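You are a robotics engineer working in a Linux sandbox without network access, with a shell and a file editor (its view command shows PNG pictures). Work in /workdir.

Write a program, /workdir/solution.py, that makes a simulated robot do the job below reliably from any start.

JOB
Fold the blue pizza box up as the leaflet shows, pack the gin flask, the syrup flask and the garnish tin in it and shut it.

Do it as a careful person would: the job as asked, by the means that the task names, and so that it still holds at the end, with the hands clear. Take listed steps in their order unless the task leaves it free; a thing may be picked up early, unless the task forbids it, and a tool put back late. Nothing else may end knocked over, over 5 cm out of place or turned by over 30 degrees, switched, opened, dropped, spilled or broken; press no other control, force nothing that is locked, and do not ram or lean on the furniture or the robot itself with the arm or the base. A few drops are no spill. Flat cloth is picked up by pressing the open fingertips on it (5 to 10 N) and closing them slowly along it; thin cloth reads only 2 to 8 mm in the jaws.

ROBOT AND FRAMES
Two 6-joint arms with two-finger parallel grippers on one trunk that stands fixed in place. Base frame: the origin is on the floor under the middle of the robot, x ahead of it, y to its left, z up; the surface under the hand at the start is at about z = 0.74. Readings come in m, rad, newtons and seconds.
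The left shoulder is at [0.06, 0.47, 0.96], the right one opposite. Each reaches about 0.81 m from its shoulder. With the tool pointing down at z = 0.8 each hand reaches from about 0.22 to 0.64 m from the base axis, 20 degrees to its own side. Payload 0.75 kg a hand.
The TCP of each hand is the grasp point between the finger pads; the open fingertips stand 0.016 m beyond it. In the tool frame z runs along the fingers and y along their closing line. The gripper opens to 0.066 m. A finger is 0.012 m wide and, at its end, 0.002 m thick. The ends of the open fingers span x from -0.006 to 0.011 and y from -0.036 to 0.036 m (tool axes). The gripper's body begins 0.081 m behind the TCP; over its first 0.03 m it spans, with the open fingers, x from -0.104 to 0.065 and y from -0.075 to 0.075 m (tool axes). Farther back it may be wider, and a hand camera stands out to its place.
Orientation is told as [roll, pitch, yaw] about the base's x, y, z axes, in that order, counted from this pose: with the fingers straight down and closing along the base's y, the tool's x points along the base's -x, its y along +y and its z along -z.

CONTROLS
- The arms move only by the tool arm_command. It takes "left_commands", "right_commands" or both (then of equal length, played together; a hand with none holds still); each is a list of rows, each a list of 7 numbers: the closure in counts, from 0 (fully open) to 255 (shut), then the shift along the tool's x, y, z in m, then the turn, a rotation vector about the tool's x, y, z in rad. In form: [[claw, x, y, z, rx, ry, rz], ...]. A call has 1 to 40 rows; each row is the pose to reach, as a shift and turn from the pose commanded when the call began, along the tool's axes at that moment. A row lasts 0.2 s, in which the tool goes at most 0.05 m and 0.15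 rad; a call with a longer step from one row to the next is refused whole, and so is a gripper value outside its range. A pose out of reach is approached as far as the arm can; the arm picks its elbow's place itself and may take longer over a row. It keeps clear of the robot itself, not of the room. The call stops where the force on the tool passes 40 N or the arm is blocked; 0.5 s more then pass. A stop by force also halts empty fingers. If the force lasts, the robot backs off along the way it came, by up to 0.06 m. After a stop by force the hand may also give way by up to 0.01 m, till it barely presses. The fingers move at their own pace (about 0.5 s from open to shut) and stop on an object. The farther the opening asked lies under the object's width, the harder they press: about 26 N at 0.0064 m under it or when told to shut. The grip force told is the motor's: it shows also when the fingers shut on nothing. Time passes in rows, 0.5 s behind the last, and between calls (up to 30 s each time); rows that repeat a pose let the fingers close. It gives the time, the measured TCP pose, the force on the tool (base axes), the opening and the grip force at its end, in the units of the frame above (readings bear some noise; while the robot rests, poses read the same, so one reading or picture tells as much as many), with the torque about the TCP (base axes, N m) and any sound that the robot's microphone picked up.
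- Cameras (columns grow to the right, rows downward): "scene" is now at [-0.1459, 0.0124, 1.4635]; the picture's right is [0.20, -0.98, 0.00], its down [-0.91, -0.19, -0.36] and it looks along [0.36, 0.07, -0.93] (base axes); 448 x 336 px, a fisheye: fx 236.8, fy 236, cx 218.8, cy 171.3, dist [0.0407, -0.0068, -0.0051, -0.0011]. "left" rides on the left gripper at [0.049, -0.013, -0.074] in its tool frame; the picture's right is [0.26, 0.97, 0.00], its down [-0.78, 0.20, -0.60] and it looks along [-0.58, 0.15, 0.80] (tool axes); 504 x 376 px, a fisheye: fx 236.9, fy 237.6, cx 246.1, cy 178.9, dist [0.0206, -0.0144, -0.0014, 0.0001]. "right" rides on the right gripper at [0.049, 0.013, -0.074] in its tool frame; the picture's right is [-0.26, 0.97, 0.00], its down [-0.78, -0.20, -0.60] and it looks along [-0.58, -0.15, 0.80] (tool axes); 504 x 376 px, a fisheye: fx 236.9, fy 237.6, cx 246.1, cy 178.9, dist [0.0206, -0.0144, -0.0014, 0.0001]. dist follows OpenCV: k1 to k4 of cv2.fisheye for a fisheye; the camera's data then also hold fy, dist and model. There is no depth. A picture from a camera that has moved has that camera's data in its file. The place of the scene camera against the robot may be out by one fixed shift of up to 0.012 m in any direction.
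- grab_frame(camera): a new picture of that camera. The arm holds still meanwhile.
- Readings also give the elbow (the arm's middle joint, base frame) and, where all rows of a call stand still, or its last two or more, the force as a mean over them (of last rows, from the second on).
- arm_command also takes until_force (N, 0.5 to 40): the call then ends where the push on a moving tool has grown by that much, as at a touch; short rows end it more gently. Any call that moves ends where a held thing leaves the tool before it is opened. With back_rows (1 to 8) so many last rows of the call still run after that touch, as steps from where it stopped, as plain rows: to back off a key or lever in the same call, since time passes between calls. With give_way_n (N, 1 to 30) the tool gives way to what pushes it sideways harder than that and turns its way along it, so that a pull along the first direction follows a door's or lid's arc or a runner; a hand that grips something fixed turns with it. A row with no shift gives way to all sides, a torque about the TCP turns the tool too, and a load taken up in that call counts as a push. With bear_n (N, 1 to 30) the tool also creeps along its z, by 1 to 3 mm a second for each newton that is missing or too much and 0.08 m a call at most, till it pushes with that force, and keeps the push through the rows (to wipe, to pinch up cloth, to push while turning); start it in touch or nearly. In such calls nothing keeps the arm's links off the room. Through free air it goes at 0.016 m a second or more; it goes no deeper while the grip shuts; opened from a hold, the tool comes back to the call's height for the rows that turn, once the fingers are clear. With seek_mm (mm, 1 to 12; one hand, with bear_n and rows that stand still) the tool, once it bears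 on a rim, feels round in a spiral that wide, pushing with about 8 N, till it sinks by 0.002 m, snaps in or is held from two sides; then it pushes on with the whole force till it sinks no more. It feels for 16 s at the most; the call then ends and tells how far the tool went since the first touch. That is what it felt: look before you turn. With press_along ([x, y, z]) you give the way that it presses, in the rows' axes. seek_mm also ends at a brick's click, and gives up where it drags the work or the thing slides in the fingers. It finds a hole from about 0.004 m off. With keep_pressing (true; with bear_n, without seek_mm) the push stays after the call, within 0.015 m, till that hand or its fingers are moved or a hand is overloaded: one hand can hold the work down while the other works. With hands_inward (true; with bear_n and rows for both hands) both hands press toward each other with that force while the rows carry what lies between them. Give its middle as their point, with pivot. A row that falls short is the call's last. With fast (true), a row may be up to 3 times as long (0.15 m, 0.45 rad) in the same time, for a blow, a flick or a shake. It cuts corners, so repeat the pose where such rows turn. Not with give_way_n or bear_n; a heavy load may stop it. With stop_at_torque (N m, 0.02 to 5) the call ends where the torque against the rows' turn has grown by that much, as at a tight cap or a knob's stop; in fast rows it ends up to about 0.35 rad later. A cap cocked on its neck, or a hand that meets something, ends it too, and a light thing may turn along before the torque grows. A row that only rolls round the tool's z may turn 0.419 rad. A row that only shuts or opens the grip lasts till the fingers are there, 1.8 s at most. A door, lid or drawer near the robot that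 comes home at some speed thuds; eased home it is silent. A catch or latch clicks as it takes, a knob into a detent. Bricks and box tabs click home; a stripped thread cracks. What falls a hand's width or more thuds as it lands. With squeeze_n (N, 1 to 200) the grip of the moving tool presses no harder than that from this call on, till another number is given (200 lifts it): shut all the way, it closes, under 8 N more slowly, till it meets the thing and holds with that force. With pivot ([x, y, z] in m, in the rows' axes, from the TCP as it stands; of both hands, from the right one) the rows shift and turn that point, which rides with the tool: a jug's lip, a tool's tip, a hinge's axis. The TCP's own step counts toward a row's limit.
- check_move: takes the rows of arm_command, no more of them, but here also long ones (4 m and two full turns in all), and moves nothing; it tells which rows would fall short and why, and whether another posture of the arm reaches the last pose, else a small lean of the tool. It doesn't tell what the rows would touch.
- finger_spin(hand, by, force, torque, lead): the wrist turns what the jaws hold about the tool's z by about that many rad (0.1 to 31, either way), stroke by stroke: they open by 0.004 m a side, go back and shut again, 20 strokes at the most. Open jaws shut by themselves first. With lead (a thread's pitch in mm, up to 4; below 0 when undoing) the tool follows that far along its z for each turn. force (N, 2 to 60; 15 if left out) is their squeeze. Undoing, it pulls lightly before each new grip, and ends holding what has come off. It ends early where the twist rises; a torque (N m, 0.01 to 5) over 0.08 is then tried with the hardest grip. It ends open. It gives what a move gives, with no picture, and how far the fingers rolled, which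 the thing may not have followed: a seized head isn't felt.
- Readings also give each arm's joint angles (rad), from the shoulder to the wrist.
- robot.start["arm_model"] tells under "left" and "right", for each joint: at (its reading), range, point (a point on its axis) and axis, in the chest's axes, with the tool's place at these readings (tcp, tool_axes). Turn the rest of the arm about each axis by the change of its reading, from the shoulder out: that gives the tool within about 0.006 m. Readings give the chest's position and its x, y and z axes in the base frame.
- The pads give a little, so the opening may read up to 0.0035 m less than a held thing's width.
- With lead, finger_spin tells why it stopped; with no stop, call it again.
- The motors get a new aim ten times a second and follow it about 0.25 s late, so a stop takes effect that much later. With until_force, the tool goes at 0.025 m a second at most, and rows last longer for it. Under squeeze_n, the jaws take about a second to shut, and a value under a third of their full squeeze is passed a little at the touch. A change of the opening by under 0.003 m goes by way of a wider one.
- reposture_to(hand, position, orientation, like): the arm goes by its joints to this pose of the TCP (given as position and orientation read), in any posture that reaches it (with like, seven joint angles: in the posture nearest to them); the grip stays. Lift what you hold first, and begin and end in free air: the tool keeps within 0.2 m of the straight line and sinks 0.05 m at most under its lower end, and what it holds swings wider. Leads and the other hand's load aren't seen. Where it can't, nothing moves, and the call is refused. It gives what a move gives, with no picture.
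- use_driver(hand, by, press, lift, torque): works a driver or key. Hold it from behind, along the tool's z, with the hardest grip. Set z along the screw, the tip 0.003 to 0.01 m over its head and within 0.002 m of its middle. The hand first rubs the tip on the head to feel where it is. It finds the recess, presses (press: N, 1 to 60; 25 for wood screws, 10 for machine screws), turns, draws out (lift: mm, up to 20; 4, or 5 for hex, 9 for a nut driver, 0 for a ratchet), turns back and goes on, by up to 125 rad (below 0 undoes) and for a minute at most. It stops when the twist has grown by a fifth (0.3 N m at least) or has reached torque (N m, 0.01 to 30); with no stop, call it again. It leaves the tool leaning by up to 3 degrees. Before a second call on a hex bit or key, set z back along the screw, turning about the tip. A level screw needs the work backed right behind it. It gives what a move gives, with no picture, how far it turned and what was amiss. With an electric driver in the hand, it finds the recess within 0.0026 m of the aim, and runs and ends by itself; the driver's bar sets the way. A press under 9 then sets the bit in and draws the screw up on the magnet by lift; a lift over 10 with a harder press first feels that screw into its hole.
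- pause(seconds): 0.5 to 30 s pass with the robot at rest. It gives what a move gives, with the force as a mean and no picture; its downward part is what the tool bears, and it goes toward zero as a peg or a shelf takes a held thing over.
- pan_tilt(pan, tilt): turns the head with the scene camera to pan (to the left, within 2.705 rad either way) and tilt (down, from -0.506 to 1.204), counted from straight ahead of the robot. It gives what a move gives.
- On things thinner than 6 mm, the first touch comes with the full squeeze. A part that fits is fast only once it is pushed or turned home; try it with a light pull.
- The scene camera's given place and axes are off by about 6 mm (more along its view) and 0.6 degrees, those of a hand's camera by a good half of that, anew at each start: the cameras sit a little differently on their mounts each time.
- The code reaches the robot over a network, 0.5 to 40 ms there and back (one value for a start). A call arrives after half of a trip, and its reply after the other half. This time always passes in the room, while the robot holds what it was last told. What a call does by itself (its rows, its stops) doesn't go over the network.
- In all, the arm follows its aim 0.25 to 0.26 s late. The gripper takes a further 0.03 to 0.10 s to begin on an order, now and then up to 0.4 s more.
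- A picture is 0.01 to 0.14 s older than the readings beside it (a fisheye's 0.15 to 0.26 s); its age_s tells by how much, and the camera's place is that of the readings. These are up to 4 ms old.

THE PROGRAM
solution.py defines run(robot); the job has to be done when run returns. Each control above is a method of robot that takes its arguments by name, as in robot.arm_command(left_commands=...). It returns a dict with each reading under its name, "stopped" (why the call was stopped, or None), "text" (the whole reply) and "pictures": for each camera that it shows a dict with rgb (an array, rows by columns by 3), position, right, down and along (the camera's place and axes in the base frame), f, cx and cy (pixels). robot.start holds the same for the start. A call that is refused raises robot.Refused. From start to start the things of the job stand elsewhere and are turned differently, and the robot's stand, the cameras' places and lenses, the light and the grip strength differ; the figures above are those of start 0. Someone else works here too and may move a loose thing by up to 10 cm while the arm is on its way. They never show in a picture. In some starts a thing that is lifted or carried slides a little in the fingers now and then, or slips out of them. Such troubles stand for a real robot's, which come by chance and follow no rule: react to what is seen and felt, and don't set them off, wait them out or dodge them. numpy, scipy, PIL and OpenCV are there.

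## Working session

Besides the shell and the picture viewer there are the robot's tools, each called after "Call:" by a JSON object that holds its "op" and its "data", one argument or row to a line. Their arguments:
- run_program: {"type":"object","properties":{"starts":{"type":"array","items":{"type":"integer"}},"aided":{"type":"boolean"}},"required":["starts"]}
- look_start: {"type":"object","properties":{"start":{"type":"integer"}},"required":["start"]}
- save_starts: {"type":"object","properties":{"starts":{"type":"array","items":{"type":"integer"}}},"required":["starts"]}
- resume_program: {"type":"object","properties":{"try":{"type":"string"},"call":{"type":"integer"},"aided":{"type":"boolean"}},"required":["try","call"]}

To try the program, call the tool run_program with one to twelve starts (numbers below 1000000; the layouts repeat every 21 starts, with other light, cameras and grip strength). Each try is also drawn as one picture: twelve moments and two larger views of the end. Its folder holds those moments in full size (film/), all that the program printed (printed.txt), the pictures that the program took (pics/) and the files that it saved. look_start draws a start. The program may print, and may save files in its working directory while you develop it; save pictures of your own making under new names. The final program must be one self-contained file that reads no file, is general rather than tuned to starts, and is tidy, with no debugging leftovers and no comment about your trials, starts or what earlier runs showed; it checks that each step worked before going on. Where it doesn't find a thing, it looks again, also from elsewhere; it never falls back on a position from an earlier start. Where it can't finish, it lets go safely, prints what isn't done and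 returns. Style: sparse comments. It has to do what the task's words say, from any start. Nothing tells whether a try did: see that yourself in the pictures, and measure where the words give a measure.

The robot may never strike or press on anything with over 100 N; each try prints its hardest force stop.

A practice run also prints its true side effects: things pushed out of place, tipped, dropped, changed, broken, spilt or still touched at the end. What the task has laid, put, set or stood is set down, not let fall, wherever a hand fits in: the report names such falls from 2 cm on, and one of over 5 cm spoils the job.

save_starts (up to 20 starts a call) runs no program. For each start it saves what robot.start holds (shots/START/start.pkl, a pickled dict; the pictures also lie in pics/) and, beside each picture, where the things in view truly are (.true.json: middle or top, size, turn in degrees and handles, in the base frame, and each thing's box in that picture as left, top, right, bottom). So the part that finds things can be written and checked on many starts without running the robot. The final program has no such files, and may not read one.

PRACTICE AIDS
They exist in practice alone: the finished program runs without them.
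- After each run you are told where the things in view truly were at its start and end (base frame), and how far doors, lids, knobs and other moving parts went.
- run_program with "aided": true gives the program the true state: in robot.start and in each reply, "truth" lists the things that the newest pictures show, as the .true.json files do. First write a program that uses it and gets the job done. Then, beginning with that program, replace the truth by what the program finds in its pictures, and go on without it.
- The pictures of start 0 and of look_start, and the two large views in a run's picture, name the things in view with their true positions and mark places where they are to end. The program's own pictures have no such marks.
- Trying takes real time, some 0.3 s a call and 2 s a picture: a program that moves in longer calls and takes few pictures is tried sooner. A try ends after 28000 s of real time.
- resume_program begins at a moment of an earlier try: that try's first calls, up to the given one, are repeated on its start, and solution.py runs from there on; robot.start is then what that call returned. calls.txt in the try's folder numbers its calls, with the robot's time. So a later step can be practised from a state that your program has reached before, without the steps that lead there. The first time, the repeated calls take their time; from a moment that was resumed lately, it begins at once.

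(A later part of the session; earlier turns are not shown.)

```bash
cd /workdir && cat model.py see.py
```

```text
from numpy.lib.stride_tricks import sliding_window_view
from scipy.ndimage import gaussian_filter1d
from scipy.optimize import least_squares


def cos(degrees):
    return math.cos(D(degrees))


def sin(degrees):
    return math.sin(D(degrees))


def pose(p, R=np.eye(3)):
    T = np.eye(4)
    T[:3, :3], T[:3, 3] = R, p
    return T


def apply(T, P):
    return np.asarray(P, float) @ T[:3, :3].T + T[:3, 3]


def mirrored(half):
    return half + [(-x, y) for x, y in half[::-1]]


def make_panels():
    """Panel name -> (parent, hinge point, outward way, outline) of the flat blank, in mm."""
    out = {'base': (None, (0, 0), (0, 1), mirrored([(91.5, -96.5), (91.5, 96.5)]))}
    out['front'] = ('base', (0, 96.5), (0, 1), mirrored([(92.3, 96.5), (92.3, 147.6)]))
    out['top'] = ('front', (0, 147.6), (0, 1), mirrored([(90, 147.6), (90, 154.3)]))
    out['inner'] = ('top', (0, 154.3), (0, 1), mirrored([(88.3, 154.3), (86.3, 202)]))
    out['back'] = ('base', (0, -96.5), (0, -1), mirrored([(91, -147.6), (91, -96.5)]))
    out['lid'] = ('back', (0, -147.6), (0, -1), mirrored([(86.8, -330.8), (86.8, -147.6)]))
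    out['flap'] = ('lid', (0, -330.8), (0, -1), mirrored([(69.4, -372), (81.4, -330.8)]))
    wing = [(86.8, -323), (128.7, -305.7), (128.7, -199.5), (119.8, -182), (112.7, -171), (105, -162), (97, -156.5), (86.8, -153)]
    for s in (1, -1):
        flip = lambda pts: [(s * x, y) for x, y in pts][::s]
        out['side', s] = ('base', (91.5 * s, 0), (s, 0), flip([(91.5, -93.2), (142.8, -93.2), (142.8, 93.2), (91.5, 93.2)]))
        out['wing', s] = ('lid', (86.8 * s, 0), (s, 0), flip(wing))
        for e, top, end in ((1, 141.2, 151.7), (-1, 140.3, 151.0)):
            ear = [(95, 93.2), (top, 93.2), (top, 131.3), (top - 9.7, end), (95, end)]
            out['ear', s, e] = (('side', s), (0, 93.2 * e), (0, e), flip([(x, e * y) for x, y in ear][::e]))
    return out


PANELS = make_panels()
CARD = 0.003


def panel_frames(angles):
    F = {}
    for name, (parent, at, way, _) in PANELS.items():
        if parent is None:
            F[name] = np.eye(4)
            continue
        c, s = cos(angles.get(name, 0)), sin(angles.get(name, 0))
        u, v = way
        R = np.array([[v * v + u * u * c, 0, -u * s], [0, u * u + v * v * c, -v * s], [u * s, v * s, c]])
        o = np.array([at[0] / 1000, at[1] / 1000, CARD / 2])
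        F[name] = F[parent] @ pose(o - R @ o, R)
    return F


class Prism:
    """A convex outline (mm, anticlockwise) between two heights, with a shade for each face: 1 coloured, -1 not."""

    def __init__(self, part, outline, low, high, shades, rims):
        self.part = part
        pts = np.array(outline, float) / 1000
        way = np.roll(pts, -1, 0) - pts
        length = np.linalg.norm(way, axis=1)
        out = np.c_[way[:, 1], -way[:, 0], 0 * length] / length[:, None]
        self.normals = np.vstack([out, [0, 0, 1], [0, 0, -1]]).astype(np.float32)
        self.offsets = np.r_[(out[:, :2] * pts).sum(1), high / 1000, -low / 1000].astype(np.float32)
        self.shades = np.array(shades, np.float32)
        self.corners = np.array([[*p, z / 1000] for p in pts for z in (low, high)])
        marks = [(*(p + w * (k + 0.5) / n), z / 1000, *w / d * 0.003, 0)
                 for z in rims for p, w, d in zip(pts, way, length) for n in [max(1, round(d / 0.003))] for k in range(n)]
        self.marks, self.ways = np.array(marks)[:, :3], np.array(marks)[:, 3:]

    def hit(self, M, eye, rays):
        normals = (self.normals @ M[:3, :3].T).astype(np.float32)
        slope = normals @ rays.T
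        t = (self.offsets - normals @ (eye - M[:3, 3]).astype(np.float32))[:, None] / (slope + 1e-9)
        enter = np.where(slope < 0, t, -1)
        near = enter.max(0)
        return np.where((near > 0) & (near < np.where(slope < 0, 9, t).min(0)), near, 9), self.shades[enter.argmax(0)]


def box_prisms():
    out = []
    for name, (_, _, _, pts) in PANELS.items():
        folds = [v[1:3] for k, v in PANELS.items() if name == v[0] or name == k != 'base']
        folded = lambda a, b: any(np.abs((np.array([a, b]) - at) @ way).max() < 0.5 for at, way in folds)
        out.append(Prism(name, pts, 0, 3, [1 if folded(a, b) else -1 for a, b in zip(pts, pts[1:] + pts[:1])] + [1, 1], [1.5]))
    for x in (-50.5, 50.5):
        out.append(Prism('inner', [(x - 19, 202), (x + 19, 202), (x + 16, 205), (x - 16, 205)], 0, 3, [-1] * 4 + [1, 1], [1.5]))
        out.append(Prism('base', [(x - 17, 86), (x + 17, 86), (x + 17, 90), (x - 17, 90)], 2.9, 3.1, [-1] * 6, [3]))
    return out


BOX = box_prisms()


MOUNT = np.array([[-0.2559, -0.7757, -0.5769], [0.9667, -0.2054, -0.1527], [0.0, -0.5967, 0.8024]])


def mount_guess(h):
    s = SIDE[h]
    return pose([0.0486, 0.0129 * s, -0.074], MOUNT * [[s, 1, 1], [1, s, s], [s, 1, 1]])


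def fit_mount(h, pics):
    """Places the hand's camera in the tool frame so that the open fingertips lie where it sees them."""
    M = mount_guess(h)
    cam = Cam(pics[0])
    cam.p, cam.R = M[:3, 3].copy(), M[:3, :3]
    g = cv2.GaussianBlur(np.max([np.asarray(p['rgb']).max(2) for p in pics], 0).astype(np.float32), (0, 0), 0.6)
    a, b = np.array(TIP[0]), np.array(TIP[1])
    lines = [(a + TIP[2], a), (a, b), (b, b + TIP[3])]
    P = np.array([u + (v - u) * k for u, v in lines for k in np.linspace(0.12, 0.88, 10)])
    T = np.repeat([v - u for u, v in lines], 10, 0)
    P, T = np.r_[P, P * [1, -1, 1]] / 1000, np.r_[T, T * [1, -1, 1]] * 1e-5
    t = cam.project(P + T) - cam.project(P)
    n = np.c_[-t[:, 1], t[:, 0]] / np.linalg.norm(t, axis=1)[:, None] * np.repeat([1, -1], 30)[:, None]
    grid = np.stack(np.meshgrid(*[np.arange(-10, 10.1, 1.0)] * 2, np.arange(-12, 12.1, 1.5)), -1).reshape(-1, 3) / 1000
    uv = cam.project(P[None] - grid[:, None])
    dark, light = sample(g, uv - 2.5 * n), sample(g, uv + 2.5 * n)
    x = grid[np.clip((light - dark) / (dark + 15), -1, 1.5).mean(1).argmax()]
    s, k = np.arange(-6, 6.01, 0.5), np.arange(len(P))
    uv = cam.project(P - x)
    V = sample(g, uv[:, None] + n[:, None] * s[None, :, None])
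    i = np.argmax(V[:, 8:-4] - V[:, 4:-8], 1)
    prof = V[k[:, None], i[:, None] + np.arange(13)]
    lo, hi = prof[:, :2].mean(1), prof[:, -2:].mean(1)
    U = uv + n * (s[i] - 0.25 + 0.5 * np.clip((hi[:, None] - prof) / (hi - lo + 1e-6)[:, None], 0, 1).sum(1))[:, None]
    ok = hi - lo > 25
    fit = least_squares(lambda x: np.r_[((cam.project(P - x) - U) * n).sum(1)[ok], x / 0.01], x, loss='cauchy', f_scale=0.6, x_scale=0.001)
    M[:3, 3] += fit.x
    return M, int((np.abs(fit.fun[:-3]) < 1).sum())


TIP = [(8.6, 33, 16), (-1.6, 33, 16), (1.95, 8.9, -14.0), (-3.2, 0.0, -16.0)]
FINGERS = [[(-62, -38), (-80, -44), (-190, 35), (-280, 40), (-280, 220), (-85, 220)],
           [(66, -74), (215, -45), (280, -52), (280, 220), (185, 220), (66, -48)]]
STRIP = np.arange(-8, 8.1, 0.5)
TAPER = np.exp(-STRIP ** 2 / 32) / np.exp(-STRIP ** 2 / 32).sum()


def clear_view(cam, name, opening=OPEN, loaded=False):
    """Where the picture shows the room, not the fingers, their load or the lens's rim."""
    mask = np.zeros(cam.rgb.shape[:2], np.uint8)
    cv2.circle(mask, tuple(map(int, cam.c)), 250, 1, -1)
    for finger, way in zip(FINGERS, (1, -1)) if name in SIDE else []:
        P = np.array(finger, float)
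        shift = way * (OPEN - opening) * np.outer(1200 + 8 * np.maximum(P[:, 1], 0), [1, -0.22])
        cv2.fillPoly(mask, [np.int32((P + shift) * [SIDE[name], 1] + cam.c)], 0)
    if loaded:
        cv2.ellipse(mask, tuple(map(int, cam.c - [0, 20])), (85, 150), -14 * SIDE[name], 0, 360, 0, -1)
    return mask.astype(np.float32)


def blueness(rgb):
    f = cv2.GaussianBlur(rgb.astype(np.float32), (0, 0), 0.6)
    return np.clip(5 * (f[..., 2] - f[..., 0]) / (f[..., 2] + f[..., 0] + 16), -1, 1)


def cast(cam, prisms, frames, uv):
    rays = (cam.ray(uv.reshape(-1, 2)) @ cam.R.T).astype(np.float32)
    hits = np.array([(np.full(len(rays), 8.0), -np.ones(len(rays)))] + [p.hit(frames[p.part], cam.p, rays) for p in prisms])
    first = hits[:, 0].argmin(0)
    return [v.reshape(uv.shape[:-1]) for v in (*hits[first, :, np.arange(len(rays))].T, first - 1)]


class Edges:
    """Short lines across the model's visible edges, and how well the picture matches each at each shift."""

    def __init__(self, cam, image, prisms, frames, reach, gap):
        self.cam = cam
        P = np.vstack([apply(frames[p.part], p.marks) for p in prisms])
        uv = cam.project(P)
        way = cam.project(np.vstack([apply(frames[p.part], p.marks + p.ways) for p in prisms])) - uv
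        length = np.linalg.norm(way, axis=1) + 1e-9
        keep = np.diff(np.floor(np.cumsum(length) / gap), prepend=0) > 0
        keep &= sample(cv2.dilate(cam.view, np.ones((21, 21))), uv[:, None])[:, 0] > 0.5
        i = np.flatnonzero(keep)
        source = np.concatenate([[k] * len(p.marks) for k, p in enumerate(prisms)])
        if len(i):
            depth, _, first = cast(cam, prisms, frames, uv[i])
            i = i[(depth > np.linalg.norm(P[i] - cam.p, axis=1) - 0.008) | (first == source[i]) & (prisms is BOX)]
        if not len(i):
            raise Failed('the thing is out of view')
        n = np.c_[-way[i, 1], way[i, 0]] / length[i, None]
        T = cast(cam, prisms, frames, uv[i, None] + n[:, None] * STRIP[:, None])[1]
        T = gaussian_filter1d(T, 1.6, axis=1, mode='nearest')
        T -= (T @ TAPER)[:, None]
        power = T ** 2 @ TAPER
        ok = power > min(0.3, power.max())
        i, self.n, T = i[ok], n[ok], T[ok] * TAPER / power[ok, None]
        self.uv = uv[i]
        self.parts = list(dict.fromkeys(p.part for p in prisms))
        self.owner = np.array([self.parts.index(p.part) for p in prisms])[source[i]]
        self.local = np.vstack([p.marks for p in prisms])[i]
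        self.shifts = np.arange(-reach, reach + 0.1, 0.5)
        U = self.uv[:, None] + self.n[:, None] * np.arange(-reach - 8, reach + 8.1, 0.5)[:, None]
        seen = sliding_window_view(sample(cam.view, U), len(STRIP), 1)[..., 6:-6].min(2) > 0.9
        match = np.einsum('idk,ik->id', sliding_window_view(sample(image, U), len(STRIP), 1), T)
        self.seen, self.match = seen, np.clip(match, 0, 1.2) * seen

    def moved(self, frames):
        M = np.array([frames[part] for part in self.parts])[self.owner]
        return ((self.cam.project(np.einsum('nij,nj->ni', M[:, :3, :3], self.local) + M[:, :3, 3]) - self.uv) * self.n).sum(1)

    def at(self, table, d):
        k = np.rint((d - self.shifts[0]) * 2).astype(int)
        return np.where((k >= 0) & (k < table.shape[1]), table[np.arange(len(table)), np.clip(k, 0, table.shape[1] - 1)], 0)

    def climb(self, J, x0, X, blurs):
        """Draws each row of X toward the matching edges near it, against a unit prior."""
        m = self.match
        peaks = np.pad(m[:, 1:-1] * (m[:, 1:-1] >= m[:, 2:]) * (m[:, 1:-1] > m[:, :-2]), ((0, 0), (1, 1))) ** 2
        for blur in blurs:
            G = np.exp(-(self.shifts[:, None] - self.shifts) ** 2 / (2 * blur ** 2))
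            mass = peaks @ G
            aim = peaks * self.shifts @ G / (mass + 1e-9)
            for _ in range(3):
                d = (X - x0) @ J.T
                w = self.at(mass / (mass + 0.15), d) / max(blur, 2.0) ** 2
                H = (J.T * w[:, None]) @ J + np.eye(len(x0))
                X = np.linalg.solve(H, ((w * (self.at(aim, d) + J @ x0)) @ J)[..., None])[..., 0]
        score = self.at(mass, (X - x0) @ J.T).sum(1) - (X ** 2).sum(1)
        return X[score.argmax()], H[score.argmax()]


def fit(cam, image, prisms, frames_at, size, reaches=(45, 20, 8), gap=6):
    """The unit-prior parameters x for which frames_at(x) matches the picture, their covariance and the edges."""
    x, rng = np.zeros(size), np.random.default_rng(0)
    for k, reach in enumerate(reaches):
        edges = Edges(cam, image, prisms, frames_at(x), reach, gap)
        J = np.array([edges.moved(frames_at(x + 0.01 * e)) * 100 for e in np.eye(size)]).T
        X = x + rng.normal(size=(60 if k < len(reaches) - 1 else 1, size)) / (1 + 2 * k)
        X[0] = x
        x, H = edges.climb(J, x, X, [b for b in (10, 6, 3.5, 2, 1.2) if b <= max(2, reach / 4)])
    d = edges.moved(frames_at(x))
    edges.found = np.max([edges.at(edges.match, d + k) for k in (-1, 0, 1)], 0) > 0.3
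    edges.shown = edges.at(edges.seen, d) > 0
    return x, np.linalg.inv(H), edges


def planar(x, y, yaw):
    return pose([x, y, TABLE], Rz(yaw))


def twist(v, about):
    R = expR(v[3:])
    return pose(about + v[:3] - R @ about, R)


class Sight:
    """The box fitted to one picture: B as this camera sees it, place for the world, angles and their spreads."""

    def __init__(self, cam, B, angles, free, slack, error, about, **kw):
        scale = np.r_[slack, error, np.radians(list(free.values()))]

        def state(x):
            v = x * scale
            place = pose([v[0], v[1], 0]) @ B @ pose([0, 0, 0], Rz(v[2]))
            return place, twist(v[3:9], about) @ place, {**angles, **{k: angles.get(k, 0) + math.degrees(a) for k, a in zip(free, v[9:])}}

        def frames_at(x):
            _, Bx, ax = state(x)
            return {k: Bx @ F for k, F in panel_frames(ax).items()}

        x, cov, self.edges = fit(cam, blueness(cam.rgb), BOX, frames_at, len(scale), **kw)
        self.place, self.B, self.angles = state(x)
        self.spread = dict(zip(free, np.sqrt(np.diag(cov))[9:] * list(free.values())))
        self.found, self.shown = int(self.edges.found.sum()), int(self.edges.shown.sum())
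        self.odd = float(x @ x)


CELL = 0.003
GRID = np.stack(np.meshgrid(np.arange(0.1, 0.85, CELL), np.arange(-0.75, 0.48, CELL), indexing='ij'), -1)
DISC = [(24 * cos(a), 24 * sin(a)) for a in range(0, 360, 30)]
FLASK = [(20, -46.5), (20, 22), (9, 28), (9, 46.5), (-9, 46.5), (-9, 28), (-20, 22), (-20, -46.5)]
ITEMS = {'garnish tin': DISC, 'gin flask': FLASK, 'syrup flask': FLASK}
SOLIDS = {'tin': [Prism(0, DISC, 23, 24, [1] * 14, [24])],
          'flask': [Prism(0, FLASK[:3] + FLASK[5:], 1, 21, [1] * 8, [1, 21]), Prism(0, FLASK[2:6], 3, 19, [1] * 6, [3, 19])]}


def from_above(cam, image, z):
    return sample(image, cam.project(np.dstack([GRID, np.full(GRID.shape[:2], TABLE + z)])))


def cells(P):
    return np.int32(np.rint((np.asarray(P)[..., 1::-1] - GRID[0, 0, ::-1]) / CELL))


def footprint(outline, T):
    return apply(T, np.c_[outline, np.zeros(len(outline))] / 1000)


def paint(shapes, margin=0.0):
    mask = np.zeros(GRID.shape[:2], np.uint8)
    for P in shapes:
        cv2.fillConvexPoly(mask, cv2.convexHull(cells(P)), 1)
    return cv2.distanceTransform(1 - mask, cv2.DIST_L2, 5) * CELL <= margin


def box_shapes(B, angles):
    F = panel_frames(angles)
    return [apply(B @ F[p.part], p.corners) for p in BOX]


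def best_match(image, mask, centre, turns, allowed, ring=3):
    """Where, and turned by how much about its centre, the mask fits the image best: x, y, turn and score."""
    c = cells(centre)
    r = int(np.abs(np.argwhere(mask)[:, ::-1] - c).max() * 1.2) + ring + 3
    best = (0, 0, 0, -9)
    for turn in turns:
        M = cv2.getRotationMatrix2D(tuple(map(float, c)), turn, 1)
        M[:, 2] += r - c
        inner = cv2.warpAffine(mask.astype(np.float32), M, (2 * r + 1, 2 * r + 1))
        rim = cv2.dilate(inner, np.ones((2 * ring + 1,) * 2)) - inner
        score = cv2.filter2D(image, -1, inner / inner.sum() - rim / rim.sum(), borderType=cv2.BORDER_CONSTANT) / 2
        at = np.unravel_index(np.where(allowed, score, -9).argmax(), score.shape)
        best = max(best, (*GRID[at], D(turn), score[at]), key=lambda b: b[3])
    return best


def near(centre, radius):
    return np.linalg.norm(GRID - centre[:2], axis=2) < radius


def tones(cam):
    """How much each pixel looks like wood and like each of the items, from -1 to 1."""
    f = np.log(cv2.GaussianBlur(cam.rgb.astype(np.float32), (0, 0), 0.6) + 8)
    u, v, top = f[..., 1] - f[..., 0], f[..., 2] - f[..., 1], f.max(2)
    warm = (u + v < -0.2) & (top > 4.7) & (np.abs(u - v / 1.9) < 0.15)
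    if warm.sum() < 200:
        raise Failed('the table is out of view')
    lime = u - v / 1.9 - np.median((u - v / 1.9)[warm])
    shade = np.median((u + v)[warm])
    fold = lambda *parts: np.clip(np.min(parts, 0), -1, 1).astype(np.float32)
    flask = fold((lime - 0.17) / 0.12, (-0.05 - v) / 0.1, (top - 3.3) / 0.3)
    pale = fold((u + v - 0.55 * shade) / (-0.25 * shade), (0.22 - u - v) / 0.1, (0.15 - lime) / 0.08, (top - 4.0) / 0.3)
    wood = fold((0.4 * shade - u - v) / 0.05, (0.13 - np.abs(lime)) / 0.05, (top - np.median(top[warm]) + 0.8) / 0.2)
    return {'wood': wood, 'flask': flask, 'green': fold((u - 0.03) / 0.08, flask), 'tin': np.where(top > 4.3, pale, pale * 0.2)}


def table_top(cam):
    wood = cv2.morphologyEx(np.uint8(from_above(cam, tones(cam)['wood'], 0) > 0), cv2.MORPH_OPEN, np.ones((3, 3)))
    _, labels, stats, _ = cv2.connectedComponentsWithStats(wood)
    return paint([GRID[np.isin(labels, 1 + np.flatnonzero(stats[1:, 4] > 0.2 * stats[1:, 4].max()))]])


def leaflet(cam, allowed):
    """What the leaflet hides of the table; its near rim is the leaflet's foot."""
    paper = np.uint8((from_above(cam, tones(cam)['tin'], 0) > 0) & (GRID[..., 0] > 0.45) & allowed)
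    _, labels, stats, _ = cv2.connectedComponentsWithStats(cv2.morphologyEx(paper, cv2.MORPH_OPEN, np.ones((3, 3))))
    wide = 1 + np.flatnonzero(stats[1:, 4] > 500)
    return paint([GRID[np.isin(labels, wide)]] if len(wide) else [])


def find_box(cam, B, angles, turns, radius):
    """The box's most likely places within the radius of B, one for each list of turns."""
    mask = paint([cam.on_plane(cam.project(P), TABLE) for P in box_shapes(B, angles)])
    image = from_above(cam, blueness(cam.rgb), 0)
    found = [best_match(image, mask, B[:3, 3], some, near(B[:3, 3], radius), 6) for some in turns]
    return [pose([x, y, TABLE], Rz(turn) @ B[:3, :3]) for x, y, turn, _ in found]


def find_items(cam, allowed):
    found, here, tone = {}, planar(0.4, 0, 0), tones(cam)
    flasks, green = (from_above(cam, tone[k], 0.014) for k in ('flask', 'green'))
    shape = paint([footprint(FLASK[:2] + FLASK[6:], here), footprint(FLASK[2:6], here)])
    for _ in range(2):
        x, y, turn, score = best_match(flasks, shape, here[:3, 3], range(0, 360, 10), allowed)
        if score > 0.35:
            body = paint([footprint(FLASK, planar(x, y, turn))])
            found.setdefault('gin flask' if green[body].mean() > -0.6 else 'syrup flask', planar(x, y, turn))
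            flasks[body] = -1
    x, y, _, score = best_match(from_above(cam, tone['tin'], 0.022), paint([footprint(DISC, here)]), here[:3, 3], [0], allowed, 4)
    if score > 0.4:
        found['garnish tin'] = planar(x, y, 0)
    return found


def fit_item(cam, name, T, spread=(0.012, 0.012, 0.25)):
    kind = name.split()[1]
    state = lambda x: pose([*(x * spread)[:2], 0]) @ T @ pose([0, 0, 0], Rz(x[2] * spread[2]))
    x, _, edges = fit(cam, tones(cam)[kind], SOLIDS[kind], lambda x: {0: state(x)}, 3, gap=3)
    return state(x), edges
```

```bash
cd /workdir && cat e069.py
```

```text
cos, sin = (lambda t: math.cos(D(t))), (lambda t: math.sin(D(t)))
def press(g, a, x, y, R, force=20, opening=OPEN):
    B = g.trueB; a.spot = np.array([0.0035, 0, 0.016])
    L = lambda z: B @ hand([x, y, z], R)
    a.go(L(25), opening=opening); a.settle(L(12)); a.move(L(1), step=0.004)
    a.move(L(1), push=(0, 0, -force)); a.rest(); g.tell('press', a)
def rise(a, dz=0.03, **kw):
    a.move(pose([0, 0, dz]) @ a.want, step=0.01, **kw)
def park(g, a):
    s = SIDE[a.h]
    rise(a, 0.03); a.go(pose([0.33, -0.08 - 0.26 * s, 0.9], aim(90 + 90 * -s, 0, -20)), clear=0.09, opening=OPEN)
def drag(g, x, y):
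    a = g.right
    for k in range(3):
        M = pose([x, y, TABLE] - g.trueB[:3, 3])
        if np.linalg.norm(M[:3, 3]) < 0.015: break
        press(g, a, 0, 0, aim(0), 8)
        a.move(M @ a.want, push=(0, 0, -8), step=0.006, turn=0.03); g.tell('dragged', a)
        rise(a)
def shift(g, x, y, yaw, tilt=False):
    a, l = g.right, g.left; a.spot = np.array([0.0035, 0, 0.016])
    if g.left.want[1, 3] < 0.1: park(g, g.left)
    goal = pose([x, y, TABLE], Rz(D(yaw)))
    B = g.trueB; H = lambda z: B @ hand([94, -50, z], aim(0))
    a.go(H(70), opening=0.04, clear=0.07); B = locate(g, a)
    a.move(H(24), step=0.01); a.jaws(0, 3); g.tell('pinched', a)
    M = goal @ np.linalg.inv(g.trueB)
    a.move(H(27), M @ H(27), M @ H(24), step=0.008, turn=0.04); g.tell('moved', a)
    if tilt:
        B = M @ B
        press(g, l, -106, 20, aim(180, 0, -22), opening=0.004)
        arc = lambda t: B @ pose([-0.0915 + 0.183 * cos(t), 0, 0.183 * sin(t)], Ry(-D(t / 2))) @ hand([2.5, -50, 24], aim(0))
        a.move(*[arc(t) for t in range(6, 46, 6)], step=0.012); g.tell('tilted', a)
        g.pause(6); g.tell('held', a)
        a.move(*[arc(t) for t in (36, 30, 24, 18)], step=0.012)
        rise(l, 0.05); park(g, l)
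        a.move(*[arc(t) for t in (12, 6, 0)], step=0.012); g.tell('lowered', a)
    a.jaws(0.03, 2); rise(a, 0.05); g.tell('shifted')
def leaning(g, h, x, y, lean):
    v = apply(np.linalg.inv(g.trueB), shoulder(h))[:2] - np.array([x, y]) / 1000
    return aim(math.degrees(math.atan2(v[1], v[0])) + 72, 0, -lean)
def scoop(g, a, E, R, path):
    # E: frame on the hinge, x outward; R: the flap's width; path: angle, lean, depth under the edge, push, lift
    a.spot = np.array([0.0035, 0.03, 0.016])
    def H(t, lean, out=0, dz=0, y=30):
        return B @ E @ hand([R * cos(t) + out, 0, R * sin(t) + dz + 3 * sin(lean)], aim(0, -lean), y)
    F = lambda h, v: (B @ E)[:3, :3] @ [-h, 0, v]
    felt = lambda: 2 * g.last[a.h + '_grasp_force']
    for attempt in range(4):
        B = g.trueB
        a.go(H(0, 2, 6, 30), opening=0.06, clear=0.03 if attempt else 0.1)
        a.settle(H(0, 2, 5, 12))
        B = locate(g, a)
        a.move(H(0, 2, 5, -2), step=0.004, push=F(0, -4))
        dz = apply(np.linalg.inv(B) @ a.read(), a.spot)[2]; B = B @ pose([0, 0, dz])
        more = 2
        for k in range(2):
            a.move(H(0, 2 + 2 * k, -1, -1), step=0.003, push=F(11, -5)); g.tell('touch dz %.1f' % (dz * 1000), a)
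            a.move(H(0, 20, -1, -1), turn=0.04, push=F(11, -6)); g.tell('roll', a)
            a.move(H(0, 20, 3, -1), H(0, 4 + 3 * k, 4, -1), step=0.003, turn=0.05, push=F(-2, -4)); g.tell('off', a)
        a.move(H(0, 7, -1, -1), step=0.003, push=F(12, -5)); g.tell('load', a)
        for t, lean, deep, push, lift in path:
            a.move(H(t, lean, -1, -deep), push=F(push + more, lift), step=0.003, turn=0.05); g.tell('%d +%.0f' % (t, more), a)
            if felt() < 0.15 * push: break
            if push > 9: more = np.clip(more + 0.8 * (push - felt()), -3, 8)
            else: more /= 2
        else:
            return B, H, F
        rise(a, 0.01)
    raise Failed('slipped')
def side(g, s):
    a, l = g.right, g.left
    a.go(g.trueB @ hand([110 * s, -80, 80], aim(90 - 90 * s)))
    press(g, l, -45, 0, leaning(g, 'left', -45, 0, 35)) if s > 0 else press(g, l, 10, 15, aim(198, 0, -33))
    E = pose([0.0915 * s, -0.02, 0], Rz(D(90 - 90 * s)))
    if s > 0: B, H, F = scoop(g, a, E, 51.3, [(2, 12, 0, 10, 0), (6, 18, 0, 10, 1), (12, 20, 0, 10, 2), (20, 20, 0, 10, 1), (32, 18, 1, 9, 0), (45, 12, 3, 7, 0)])
    else:
        a.spot = np.array([0.0035, 0.03, 0.016]); t0 = math.degrees(g.true['side', s]); B = g.trueB
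        H = lambda t, lean, out=0, dz=0: B @ E @ hand([51.3 * cos(t) + out, 0, 51.3 * sin(t) + dz], aim(0, -lean), 30)
        F = lambda h, v: (B @ E)[:3, :3] @ [-h, 0, v]
        a.go(H(t0, 5, 8, 20), opening=0.06); B = locate(g, a)
        a.move(H(t0, 5, 8, -12), H(t0, 8, -1, -12), push=[F(0, 0), F(3, 0)], step=0.005); g.tell('touch', a)
        a.move(*[H(t, 8, -1, -10) for t in np.linspace(t0, 50, 4)[1:]], push=F(3, 1), step=0.004); g.tell(50, a)
    a.move(H(60, 8, -1, -4 if s > 0 else -10), H(75, 4, 0, -10), push=[F(7, 0), F(5, 0)], step=0.004); g.tell(75, a)
    r = lambda t: 36 + max(0, t - 100) / 9
    arc = lambda t: B @ E @ hand([r(t) * cos(t) + 1.5 * sin(t), -25 * s, r(t) * sin(t) + 1.5 - 1.5 * cos(t)], aim(0, 0, 0 if s > 0 else 12), 14)
    a.move(arc(90), opening=0.028, push=F(5, 0), step=0.005); a.spot[1] = 0.014
    U = np.linspace(90, 155, 7)[1:]
    a.move(*[arc(u) for u in U], push=[F(5 * sin(u), 5 * cos(u)) for u in U], step=0.006)
    def reached():
        x, _, z = apply(np.linalg.inv(B @ E) @ a.read(), a.spot) * 1000
        return math.degrees(math.atan2(z - 1.5, x) + math.asin(1.5 / math.hypot(x, z - 1.5)))
    u = 155
    for k in range(8):
        g.tell('over %.0f %.0f' % (u, reached()), a)
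        if reached() > 154.5: break
        u += min(6, 157.5 - reached()); a.move(arc(u), push=F(5 * sin(u), 5 * cos(u)), step=0.002, hold=3)
    a.force = a.force / 2; a.rest()
    g.pause(12); g.tell('held %.0f' % reached(), a)
    a.move(*[pose([0, 0, -0.003 * (u < 125)]) @ arc(u) for u in np.linspace(150, 80, 6)[1:]], step=0.008); g.tell('back', a)
    rise(a, 0.04); locate(g, a); g.tell('rest')
    park(g, l)
def ears(g):
    a, l = g.right, g.left
    press(g, l, 0, 180, aim(180, 0, -30), 8)
    a.spot = np.array([0.0035, 0, 0.016])
    for s, e in ((1, 1), (-1, 1), (1, -1), (-1, -1)):
        B = g.trueB
        def P(t, z=34):
            return B @ pose([0.0915 * s, 0.0932 * e, 0], Rz(D(t * s * e))) @ hand([0, 30 * e, z], aim(0 if s * e > 0 else 180, 0, -14 * min(1, max(0, 1 - t / 70)) * (s > 0 < e)))
        a.go(P(-22, 68), opening=0.05, clear=0.068)
        B = locate(g, a)
        a.move(P(-22), step=0.01); a.move(P(-15), opening=0, hold=3); g.tell('pinched', a)
        a.move(*[P(t) for t in np.linspace(0, 146, 11)], turn=0.09); g.tell('ear', a)
        g.pause(10)
        a.move(*[P(t) for t in np.linspace(146, 90, 5)], turn=0.12); a.jaws(0.02, 2); a.move(P(90, 68), step=0.012); g.tell('rest')
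    rise(l)
def crack(g):
    a, l = g.right, g.left; a.spot = np.array([0.0035, 0, 0.016])
    B = g.trueB; H = lambda z, t=0: B @ pose([0, 0.0965, 0], Rx(-D(t))) @ pose([0, -0.0965, 0]) @ hand([92, -60, z], Rx(D(t * 0.7)) @ aim(0))
    a.go(H(70), opening=0.04, clear=0.07); B = locate(g, a)
    a.move(H(26), step=0.01); a.jaws(0, 3); g.tell('pinched', a)
    press(g, l, 0, 111, aim(180, 0, -25), opening=0.004)
    a.move(*[H(26, t) for t in range(6, 40, 6)], step=0.012); g.tell('tilted', a)
    g.pause(6); g.tell('held', a)
    a.move(*[H(26, t) for t in (30, 24, 18)], step=0.012)
    rise(l, 0.07)
    a.move(*[H(26, t) for t in (12, 6, 0)], step=0.012); g.tell('lowered', a)
    a.jaws(0.03, 2); rise(a, 0.05); park(g, l); g.tell('cracked')
def front(g):
    a, r = g.left, g.right
    press(g, r, -10, -20, aim(0, 0, -33))
    E = pose([-0.015, 0.0965, 0], Rz(D(90)))
    a.spot = np.array([0.0035, 0.03, 0.016]); t0 = math.degrees(g.true['front']); B = g.trueB
    H = lambda t, lean, out=0, dz=0, y=30: B @ E @ hand([105.5 * cos(t) + out, 0, 105.5 * sin(t) + dz], aim(0, -lean), y)
    F = lambda h, v: (B @ E)[:3, :3] @ [-h, 0, v]
    a.go(H(t0, 20, 12, 20), opening=0.06); B = locate(g, a)
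    a.move(H(t0, 20, 16, -16), H(t0, 24, -6, -16), step=0.008); g.tell('touch', a)
    a.move(*[H(t, 32 - t / 2.5, -6, -16) for t in np.linspace(t0, 50, 5)[1:]], push=F(1, 1), step=0.006); g.tell(50, a)
    a.move(H(60, 8, -3, -16), H(72, 8, 0, -16), H(85, 8, 1, -16, 22), H(95, 8, 1, -16, 14), opening=[0.06, 0.06, 0.044, 0.028], push=F(3, 0), step=0.006); g.tell(92, a)
    g.pause(8)
    a.move(*[H(t, 8, 2, -14, 14) for t in (80, 65, 50, 40)], step=0.012); a.move(H(40, 8, 10, 35, 14)); g.tell('rest')
def roll(g):
    r = g.right; rise(g.left, 0.02); r.move(pose([0, 0.03, 0]) @ r.want, push=(0, 0, -8), step=0.006); r.move(r.want, push=(0, 0, -20)); r.rest(); g.tell('dragged')
    g.trueB = g.trueB if g.tb else pose([0, 0.028, 0]) @ g.trueB
    a = g.left; a.spot = np.array([0.0035, -0.036, 0.016]); B = g.trueB
    E = pose([-0.02, 0, 0], Rz(D(90)))
    def H(f, t, i, lean, out=0, up=0):
        P = panel_frames({'front': D(f), 'top': D(t), 'inner': D(i)})['inner']
        way = D(max(f + t + i, 122 - lean))
        y, z = apply(P, [0, 0.202, 0])[1:] * 1000 - 28 * np.array([math.cos(way), math.sin(way)])
        return B @ E @ hand([y + out, 0, z + up], aim(0, -lean, 10), -36)
    F = lambda f, way: B[:3, :3] @ [0, -f * sin(way), f * cos(way)]
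    f0 = math.degrees(g.true['front'])
    if f0 < 30: raise Failed('low')
    a.move(H(f0, 0, 0, 20, 12, 50), opening=OPEN); B = locate(g, a)
    a.move(H(f0, 0, 0, 20, 12), H(f0, 0, 0, 20), step=0.008); g.tell('at', a)
    a.move(*[H(f, 0, 0, 20) for f in np.linspace(f0, 92, 5)[1:]], push=F(2, 90), step=0.008); g.tell('up', a)
    for T in ((12, 25, 40), (55, 70, 90)):
        a.move(*[H(92, t, 0, 20) for t in T], push=[F(8, 90 + t) for t in T], step=0.005); g.tell('top', a)
    def G(y, z, lean):
        w = (98 - y) / cos(lean)
        return B @ E @ hand([y - 3, 0, z], aim(0, -lean, 10), -w / 2), w / 1000
    tip = lambda: apply(np.linalg.inv(B) @ a.read(), a.spot)[2] * 1000
    for y, z, lean in ((60, 46, 20), (63, 34, 14), (67, 22, 7), (71, 14, 0)):
        T, w = G(y, z, lean); a.spot[1] = -w / 2
        a.move(T, opening=w, push=(0, 0, -11), step=0.003); g.tell('down %d' % z, a)
    for k in range(5):
        if tip() < 9.5: break
        z -= min(4, tip() - 7.5); a.move(G(y, z, 0)[0], push=(0, 0, -11), step=0.001, hold=1); g.tell('more', a)
    z = tip()
    for y in (77, 83, 89):
        T, w = G(y, z, 0); a.spot[1] = -w / 2
        a.move(T, opening=w - 0.005 - 0.004 * (y > 85), push=(0, 0, -5), step=0.003, hold=2); g.tell('in %d' % y, a)
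    a.move(G(y, z - 3, 0)[0], push=(0, 0, -15), hold=1); g.tell('pushed', a)
    a.move(G(y, z - 3, -8)[0], push=(0, 0, -15), turn=0.04); g.tell('seat', a)
    g.pause(3)
    a.move(G(91, 8, 0)[0], opening=0.03, hold=1); g.tell('open', a); a.jaws(OPEN, 2); rise(a, 0.09); g.tell('done', a); locate(g, a)
def hold(g, goal=None):
    l = g.left; l.spot = np.array([0.0035, 0, 0.016]); B = g.trueB
    H = lambda z: B @ hand([0, 93, z], aim(90, 0, 10))
    l.go(H(75), opening=0.045, clear=0.075); B = locate(g, l)
    l.move(H(20), step=0.012); l.jaws(0, 4); g.tell('hold', l)
    if goal is not None:
        M = goal @ np.linalg.inv(g.trueB); B = M @ B
        l.move(H(20), step=0.008, turn=0.04); g.tell('moved', l)
    return B, H
def back(g):
    a, l = g.right, g.left
    park(g, a)
    B, H = hold(g, pose([LID[0], LID[1], TABLE], Rz(D(LID[2]))))
    tilt = lambda t: B @ pose([0, 0.098, 0], Rx(-D(t))) @ pose([0, -0.098, 0]) @ np.linalg.inv(B) @ H(20)
    Bt = g.trueB
    a.spot = np.array([0.0035, -0.033, 0.016])
    def arc(t, r=196):
        z, y = np.array([0, cos(t - 14), -sin(t - 14)]), np.array([0, sin(t - 14), cos(t - 14)])
        return Bt @ hand([0, -96.5 - r * cos(t), r * sin(t)], np.c_[np.cross(y, z), y, z], -33)
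    a.go(pose([0, -0.11, 0.02]) @ arc(25), opening=OPEN, clear=0.14)
    l.move(tilt(9), tilt(18), turn=0.05); g.frame('scene'); g.tell('tilted', l)
    a.move(arc(25), step=0.015); g.tell('under', a)
    l.move(tilt(8), tilt(-4), turn=0.05); l.move(tilt(-4), push=(0, 0, -4)); l.rest(); g.tell('flat', l)
    for T in ((32, 40), (50, 60, 70), (80, 90), (97,)):
        a.move(*[arc(t) for t in T], step=0.015); g.tell(T[-1], a)
    g.pause(8)
    a.move(*[arc(t) for t in (85, 70, 55, 38)], arc(38, 310), step=0.025); g.frame('scene'); g.tell('rest', a)
def swing(g, yaw):
    l = g.left; c = apply(g.trueB, [0, 0.093, 0])
    M = pose(c) @ pose([0, 0, 0], Rz(D(yaw - g.tb[3]))) @ pose(-c)
    l.move(M @ l.want, turn=0.04, push=(0, 0, -4)); l.rest(); g.frame('scene'); g.tell('swung')
def lid_angles(g):
    return {'back': math.asin((g.things['lid']['centre'][2] - 0.7415) / 0.1427) - 0.64 * g.true['lid'], 'lid': g.true['lid']}
def wing(g, s):
    a = g.right; a.spot = np.array([0.0035, 0, 0.016])
    swing(g, -3 if s > 0 else 10)
    B = g.trueB; ang = lid_angles(g)
    z, y = np.array([-s * sin(12), cos(12), 0]), np.array([0, 0, 1]); R = np.c_[np.cross(y, z), y, z]
    def P(t, slack=0, out=0):
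        return B @ panel_frames({**ang, ('wing', s): D(t)})['wing', s] @ hand(np.array([112 * s, -313, 1.5]) + (20 - out) * z, R @ Rz(-s * D(slack)))
    a.go(P(0, 0, 60), opening=0.05, clear=0.2); a.settle(P(0, 0, 35)); a.look(); a.move(P(0), step=0.012); a.jaws(0.009, 3); g.tell('forked', a)
    a.move(*[P(t, 21) for t in (0, 10, 20, 30, 45, 60, 75, 90, 105)], turn=0.08); g.tell(105, a)
    g.pause(5)
    a.move(P(90, 21), P(75, 21), P(60, 5), turn=0.12); a.jaws(0.03, 2); a.move(P(60, 0, 60), step=0.015); g.tell('rest', a)
def flap(g):
    a = g.right; a.spot = np.array([0.0035, 0, 0.016])
    swing(g, 0)
    B = g.trueB; b0, l0 = lid_angles(g).values()
    def P(t, out=0):
        return B @ panel_frames({'back': b0, 'lid': l0, 'flap': D(t)})['flap'] @ hand([0, -352 - out, 1.5], np.array([[-1, 0, 0], [0, 0, 1], [0, 1, 0]]))
    a.go(P(0, 50), opening=OPEN, clear=0.2); a.settle(P(0, 35)); a.look(); a.move(P(0), step=0.012); a.jaws(0, 4); g.tell('pinched', a)
    for T in ((10, 20, 30), (45, 60, 75, 90, 105), (115, 124)):
        a.move(*[P(t) for t in T], turn=0.08); g.tell(T[-1], a)
    g.pause(10)
    a.move(*[P(t) for t in (110, 95, 75)], turn=0.12); a.jaws(0.03, 2); a.move(P(75, 45), step=0.015); g.frame('scene'); g.tell('rest', a)
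def cost(h, T):
    q = ik(h, T[:3, 3], T[:3, :3])
    if q is None or (q < LOW + 0.1).any() or (q > HIGH - 0.1).any() or q[4] < 0.25: return 1e3
    d = np.linalg.norm(T[:3, 3] - T[:3, 2] * L3 - shoulder(h))
    return (max(0, d - 0.55) / 0.02) ** 2 + (max(0, 0.3 - d) / 0.05) ** 2 + 0.1 * q[5] ** 2
def carry(g, a, name, goal, heading):
    t = g.things[name]; a.spot = np.array([0.0035, 0, 0.016]); c = np.r_[t['centre'][:2], TABLE]; w = t['size'][0]
    P = lambda c, yaw, lean, z: pose(c) @ hand([0, 0, z], aim(yaw, 0, lean))
    ways = [(u, v, lean) for u in (range(0, 360, 15) if 'tin' in name else (t['yaw'], t['yaw'] + 180)) for v in (heading, heading + 180) for lean in range(-15, 35, 5)]
    u, v, lean = min(ways, key=lambda k: cost(a.h, P(c, k[0], k[2], 5)) + cost(a.h, P(goal, k[1], k[2], 8)) + (k[2] / 20) ** 2)
    print(name, u, v, lean)
    a.go(P(c, u, lean, 70), opening=OPEN, clear=0.11); a.look(); g.frame('scene')
    if np.linalg.norm(c[:2] - g.things[name]['centre'][:2]) > 0.005: return carry(g, a, name, goal, heading)
    a.settle(P(c, u, lean, 35)); a.move(P(c, u, lean, 6), step=0.006); a.jaws(0, 4); g.tell('picked %s' % name, a)
    a.go(P(goal, v, lean, 70), clear=0.09); a.look(); a.settle(P(goal, v, lean, 45)); a.move(P(goal, v, lean, 8), step=0.005, push=(0, 0, -4)); g.tell('down', a)
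    a.jaws(w + 0.006, 3); rise(a, 0.08); a.look(); g.tell('put %s' % (np.round(apply(np.linalg.inv(g.trueB), g.things[name]['centre']) * 1000),), a)
def pack(g):
    l = g.left; g.right.go(pose([0.36, -0.42, 1.0], aim(0, 0, 0)), clear=0.24, opening=OPEN)
    l.move(pose([0, 0.015, 0]) @ l.want, step=0.008); l.jaws(0.03, 2); rise(l, 0.09); g.frame('scene')
    for name, x, y in (('garnish tin', 0, -52), ('syrup flask', 30, 28), ('gin flask', -30, 28)):
        carry(g, l, name, apply(g.trueB, [x / 1000, y / 1000, 0]), g.tb[3])
def rehold(g):
    hold(g, pose([0.36, -0.02, TABLE])); g.left.move(g.left.want, push=(0, 0, -4)); g.left.rest(); g.frame('scene')
def flatten(g):
    a = g.right; a.spot = np.array([0.0035, -0.033, 0.016])
    B = g.trueB; F = B @ panel_frames(lid_angles(g))['lid']
    def P(s, z, w, tilt=0):
        return F @ hand([0, -330.8 + s, z], frame_of([0, -sin(tilt), cos(tilt)], [0, cos(tilt), sin(tilt)]), -w / 2)
    a.go(P(-50, -15, 66, 20), opening=OPEN, clear=0.24); a.settle(P(-30, -15, 66, 20)); a.look()
    a.move(P(10, -15, 66, 20), P(10, 3, 66, 20), step=0.01); a.look(); g.tell('under', a)
    a.spot[1] = -0.017
    a.move(P(3, 3, 48, 20), P(3, 3, 34, 20), opening=[0.048, 0.034], step=0.005, hold=2); a.look(); g.tell('narrow', a)
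    for s, tilt in ((20, 15), (35, 8), (50, 3)):
        a.move(P(s, 3, 34, tilt), step=0.005, push=F[:3, 1] * 5); a.look(); g.tell(s, a)
    a.spot[1] = -0.005
    a.move(P(50, 3, 26), P(50, 3, 18), P(50, 3, 10), opening=[0.026, 0.018, 0.008], step=0.004, hold=2); a.look(); g.frame('scene'); g.tell('flat', a)
    g.pause(10); a.spot[1] = -0.033
    a.move(P(50, -5, 66), opening=OPEN, step=0.008, hold=2); a.look(); g.frame('scene'); g.tell('open', a)
    a.move(P(-30, -8, 66), step=0.02); a.look(); g.frame('scene'); g.tell('rest', a)
def frame_of(y, z):
    y = np.array(y, float) / np.linalg.norm(y); z = np.array(z, float); z = z - y * (z @ y); z /= np.linalg.norm(z)
    return np.c_[np.cross(y, z), y, z]
def lid_at(t):
    bend = min(6, max(0, t - 36) / 7)
    return panel_frames({'back': D(min(90, t - bend)), 'lid': D(max(bend, t - 90))})['lid']
def corner(B, t, x, off=0, s=1, deep=27):
    F = lid_at(t); e = np.interp(t, (36, 90, 120, 180), (5, 15, 32, 50)) if s > 0 else 92
    R = frame_of(F[:3, :3] @ [-math.sqrt(66 ** 2 - deep ** 2), 0, -deep * s], [0, cos(e), -sin(e)])
    return B @ hand(apply(F, np.array([s * (x - 60), -267.6 + 20 * (s < 0), -off - 1]) / 1000) * 1000, R, 33 * s)
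def total(g):
    g.frame('scene'); return math.degrees(g.true['lid']) + 90
def lift(g):
    a, l = g.right, g.left; B = g.trueB; a.spot = np.array([0.0035, 0.033, 0.016]); l.spot = np.array([0.0035, 0, 0.016])
    l.jaws(0.03, 2); rise(l, 0.06)
    t0 = math.degrees(sum(lid_angles(g).values())); print('t0', t0)
    S = lambda y, z: B @ hand([25, y, z], frame_of([1, 0, 0], [0, -cos(40), -sin(40)]))
    l.go(S(150, 80), opening=OPEN, clear=0.11); l.settle(S(125, 50)); l.look(); l.move(S(108, 36), S(99, 36), step=0.005); l.rest(); g.tell('stopper', l)
    a.go(pose([0, -0.1, 0.01]) @ corner(B, t0, 116, 15), opening=OPEN, clear=0.1); a.look(); a.move(corner(B, t0, 116, 15), step=0.015); g.tell('under', a)
    for T in ((t0 + 5, 55, 70, 85), (100, 110, 120, 128)):
        a.move(*[corner(B, t, 116) for t in T], step=0.015); g.frame('scene'); g.tell(T[-1], a)
    g.pause(5); l.move(S(115, 38), S(140, 90), step=0.01); g.frame('scene'); g.tell('free')
    l.spot = np.array([0.0035, -0.033, 0.016]); T = pose([0, 0, 0.08]) @ corner(g.trueB, 124, 125, 5, -1)
    l.go(pose([0, 0.06, 0]) @ T, clear=0.25); l.move(T); l.look(); a.look(); g.frame('scene'); g.tell('ready', a)
def tuck(g):
    a, l = g.right, g.left; B = g.trueB; t0 = total(g)
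    off = (np.linalg.inv(B) @ a.want)[:3, 3] - corner(np.eye(4), t0, 116)[:3, 3]; print('off', off * 1000)
    g.off = off = pose(off * [0, 1, 1])
    C = lambda t, x: corner(B @ off, t, x)
    L = lambda t, x: corner(B, t, x, 0, -1)
    l.settle(pose([0, 0, 0.02]) @ L(t0, 125)); l.move(L(t0, 125), step=0.008); l.look(); g.tell('beside', l)
    def F(t, side, down): return B[:3, :3] @ ([side, 0, 0] + down * np.array([0, cos(t), -sin(t)]))
    together(a, [C(t0, 104)], l, [L(t0, 104)], 0.004, (F(t0, -1, 1), F(t0, 1, 0))); a.look(); l.look(); g.frame('scene'); g.tell('both', l); g.tell('', a)
    together(a, [C(t0, 76)], l, [L(t0, 76)], 0.004, (F(t0, -10, 1), F(t0, 10, 0))); a.look(); l.look(); g.frame('scene'); g.tell('squeezed', l); g.tell('', a)
    for T in ((128, 132), (137, 143)):
        together(a, [C(t, 76) for t in T], l, [L(t, 76) for t in T], 0.005, (F(T[0], -10, 2), F(T[0], 10, 2))); a.look(); g.frame('scene'); g.tell(T[-1], l)
    together(a, [C(143, 104)], l, [L(143, 104)], 0.008); rise(l, 0.08); a.look(); l.look(); g.tell('let go', a)
def shut(g):
    a, l = g.right, g.left; B = g.trueB; C = lambda t, x: corner(B @ g.off, t, x)
    l.go(B @ hand([0, 170, 130], aim(0, 0, 20)), clear=0.24); l.look()
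    a.move(*[C(t, 104) for t in (153, 160)], step=0.008, push=(0, 0, -3)); l.look(); g.tell(160, a)
    a.move(*[C(t, 104) for t in (166, 171)], step=0.008, push=(0, 0, -4)); l.look(); g.tell(171, a)
    a.move(C(176, 104), C(180, 108), push=(0, 0, -14), step=0.005); l.look(); g.tell('pressed', a)
    g.pause(10); rise(a, 0.08); g.frame('scene'); g.tell('shut'); g.pause(20); l.look(); g.frame('scene'); g.tell('later')
LID, WS = (0.37, -0.06, 0), (1, 1, 1)
STAGES = [('drag', lambda g: drag(g, 0.36, -0.14)), ('far', lambda g: side(g, 1)), ('shift', lambda g: shift(g, 0.415, -0.115, -8, True)), ('near', lambda g: side(g, -1)), ('shift2', lambda g: shift(g, 0.36, -0.125, 0)), ('ears', ears),
          ('crack', crack), ('raise', front), ('roll', roll), ('back', back), ('wing1', lambda g: wing(g, 1)), ('wing2', lambda g: wing(g, -1)), ('flap', flap), ('pack', pack), ('rehold', rehold), ('flatten', flatten), ('lift', lift), ('tuck', tuck), ('shut', shut), ('end', None)]
```

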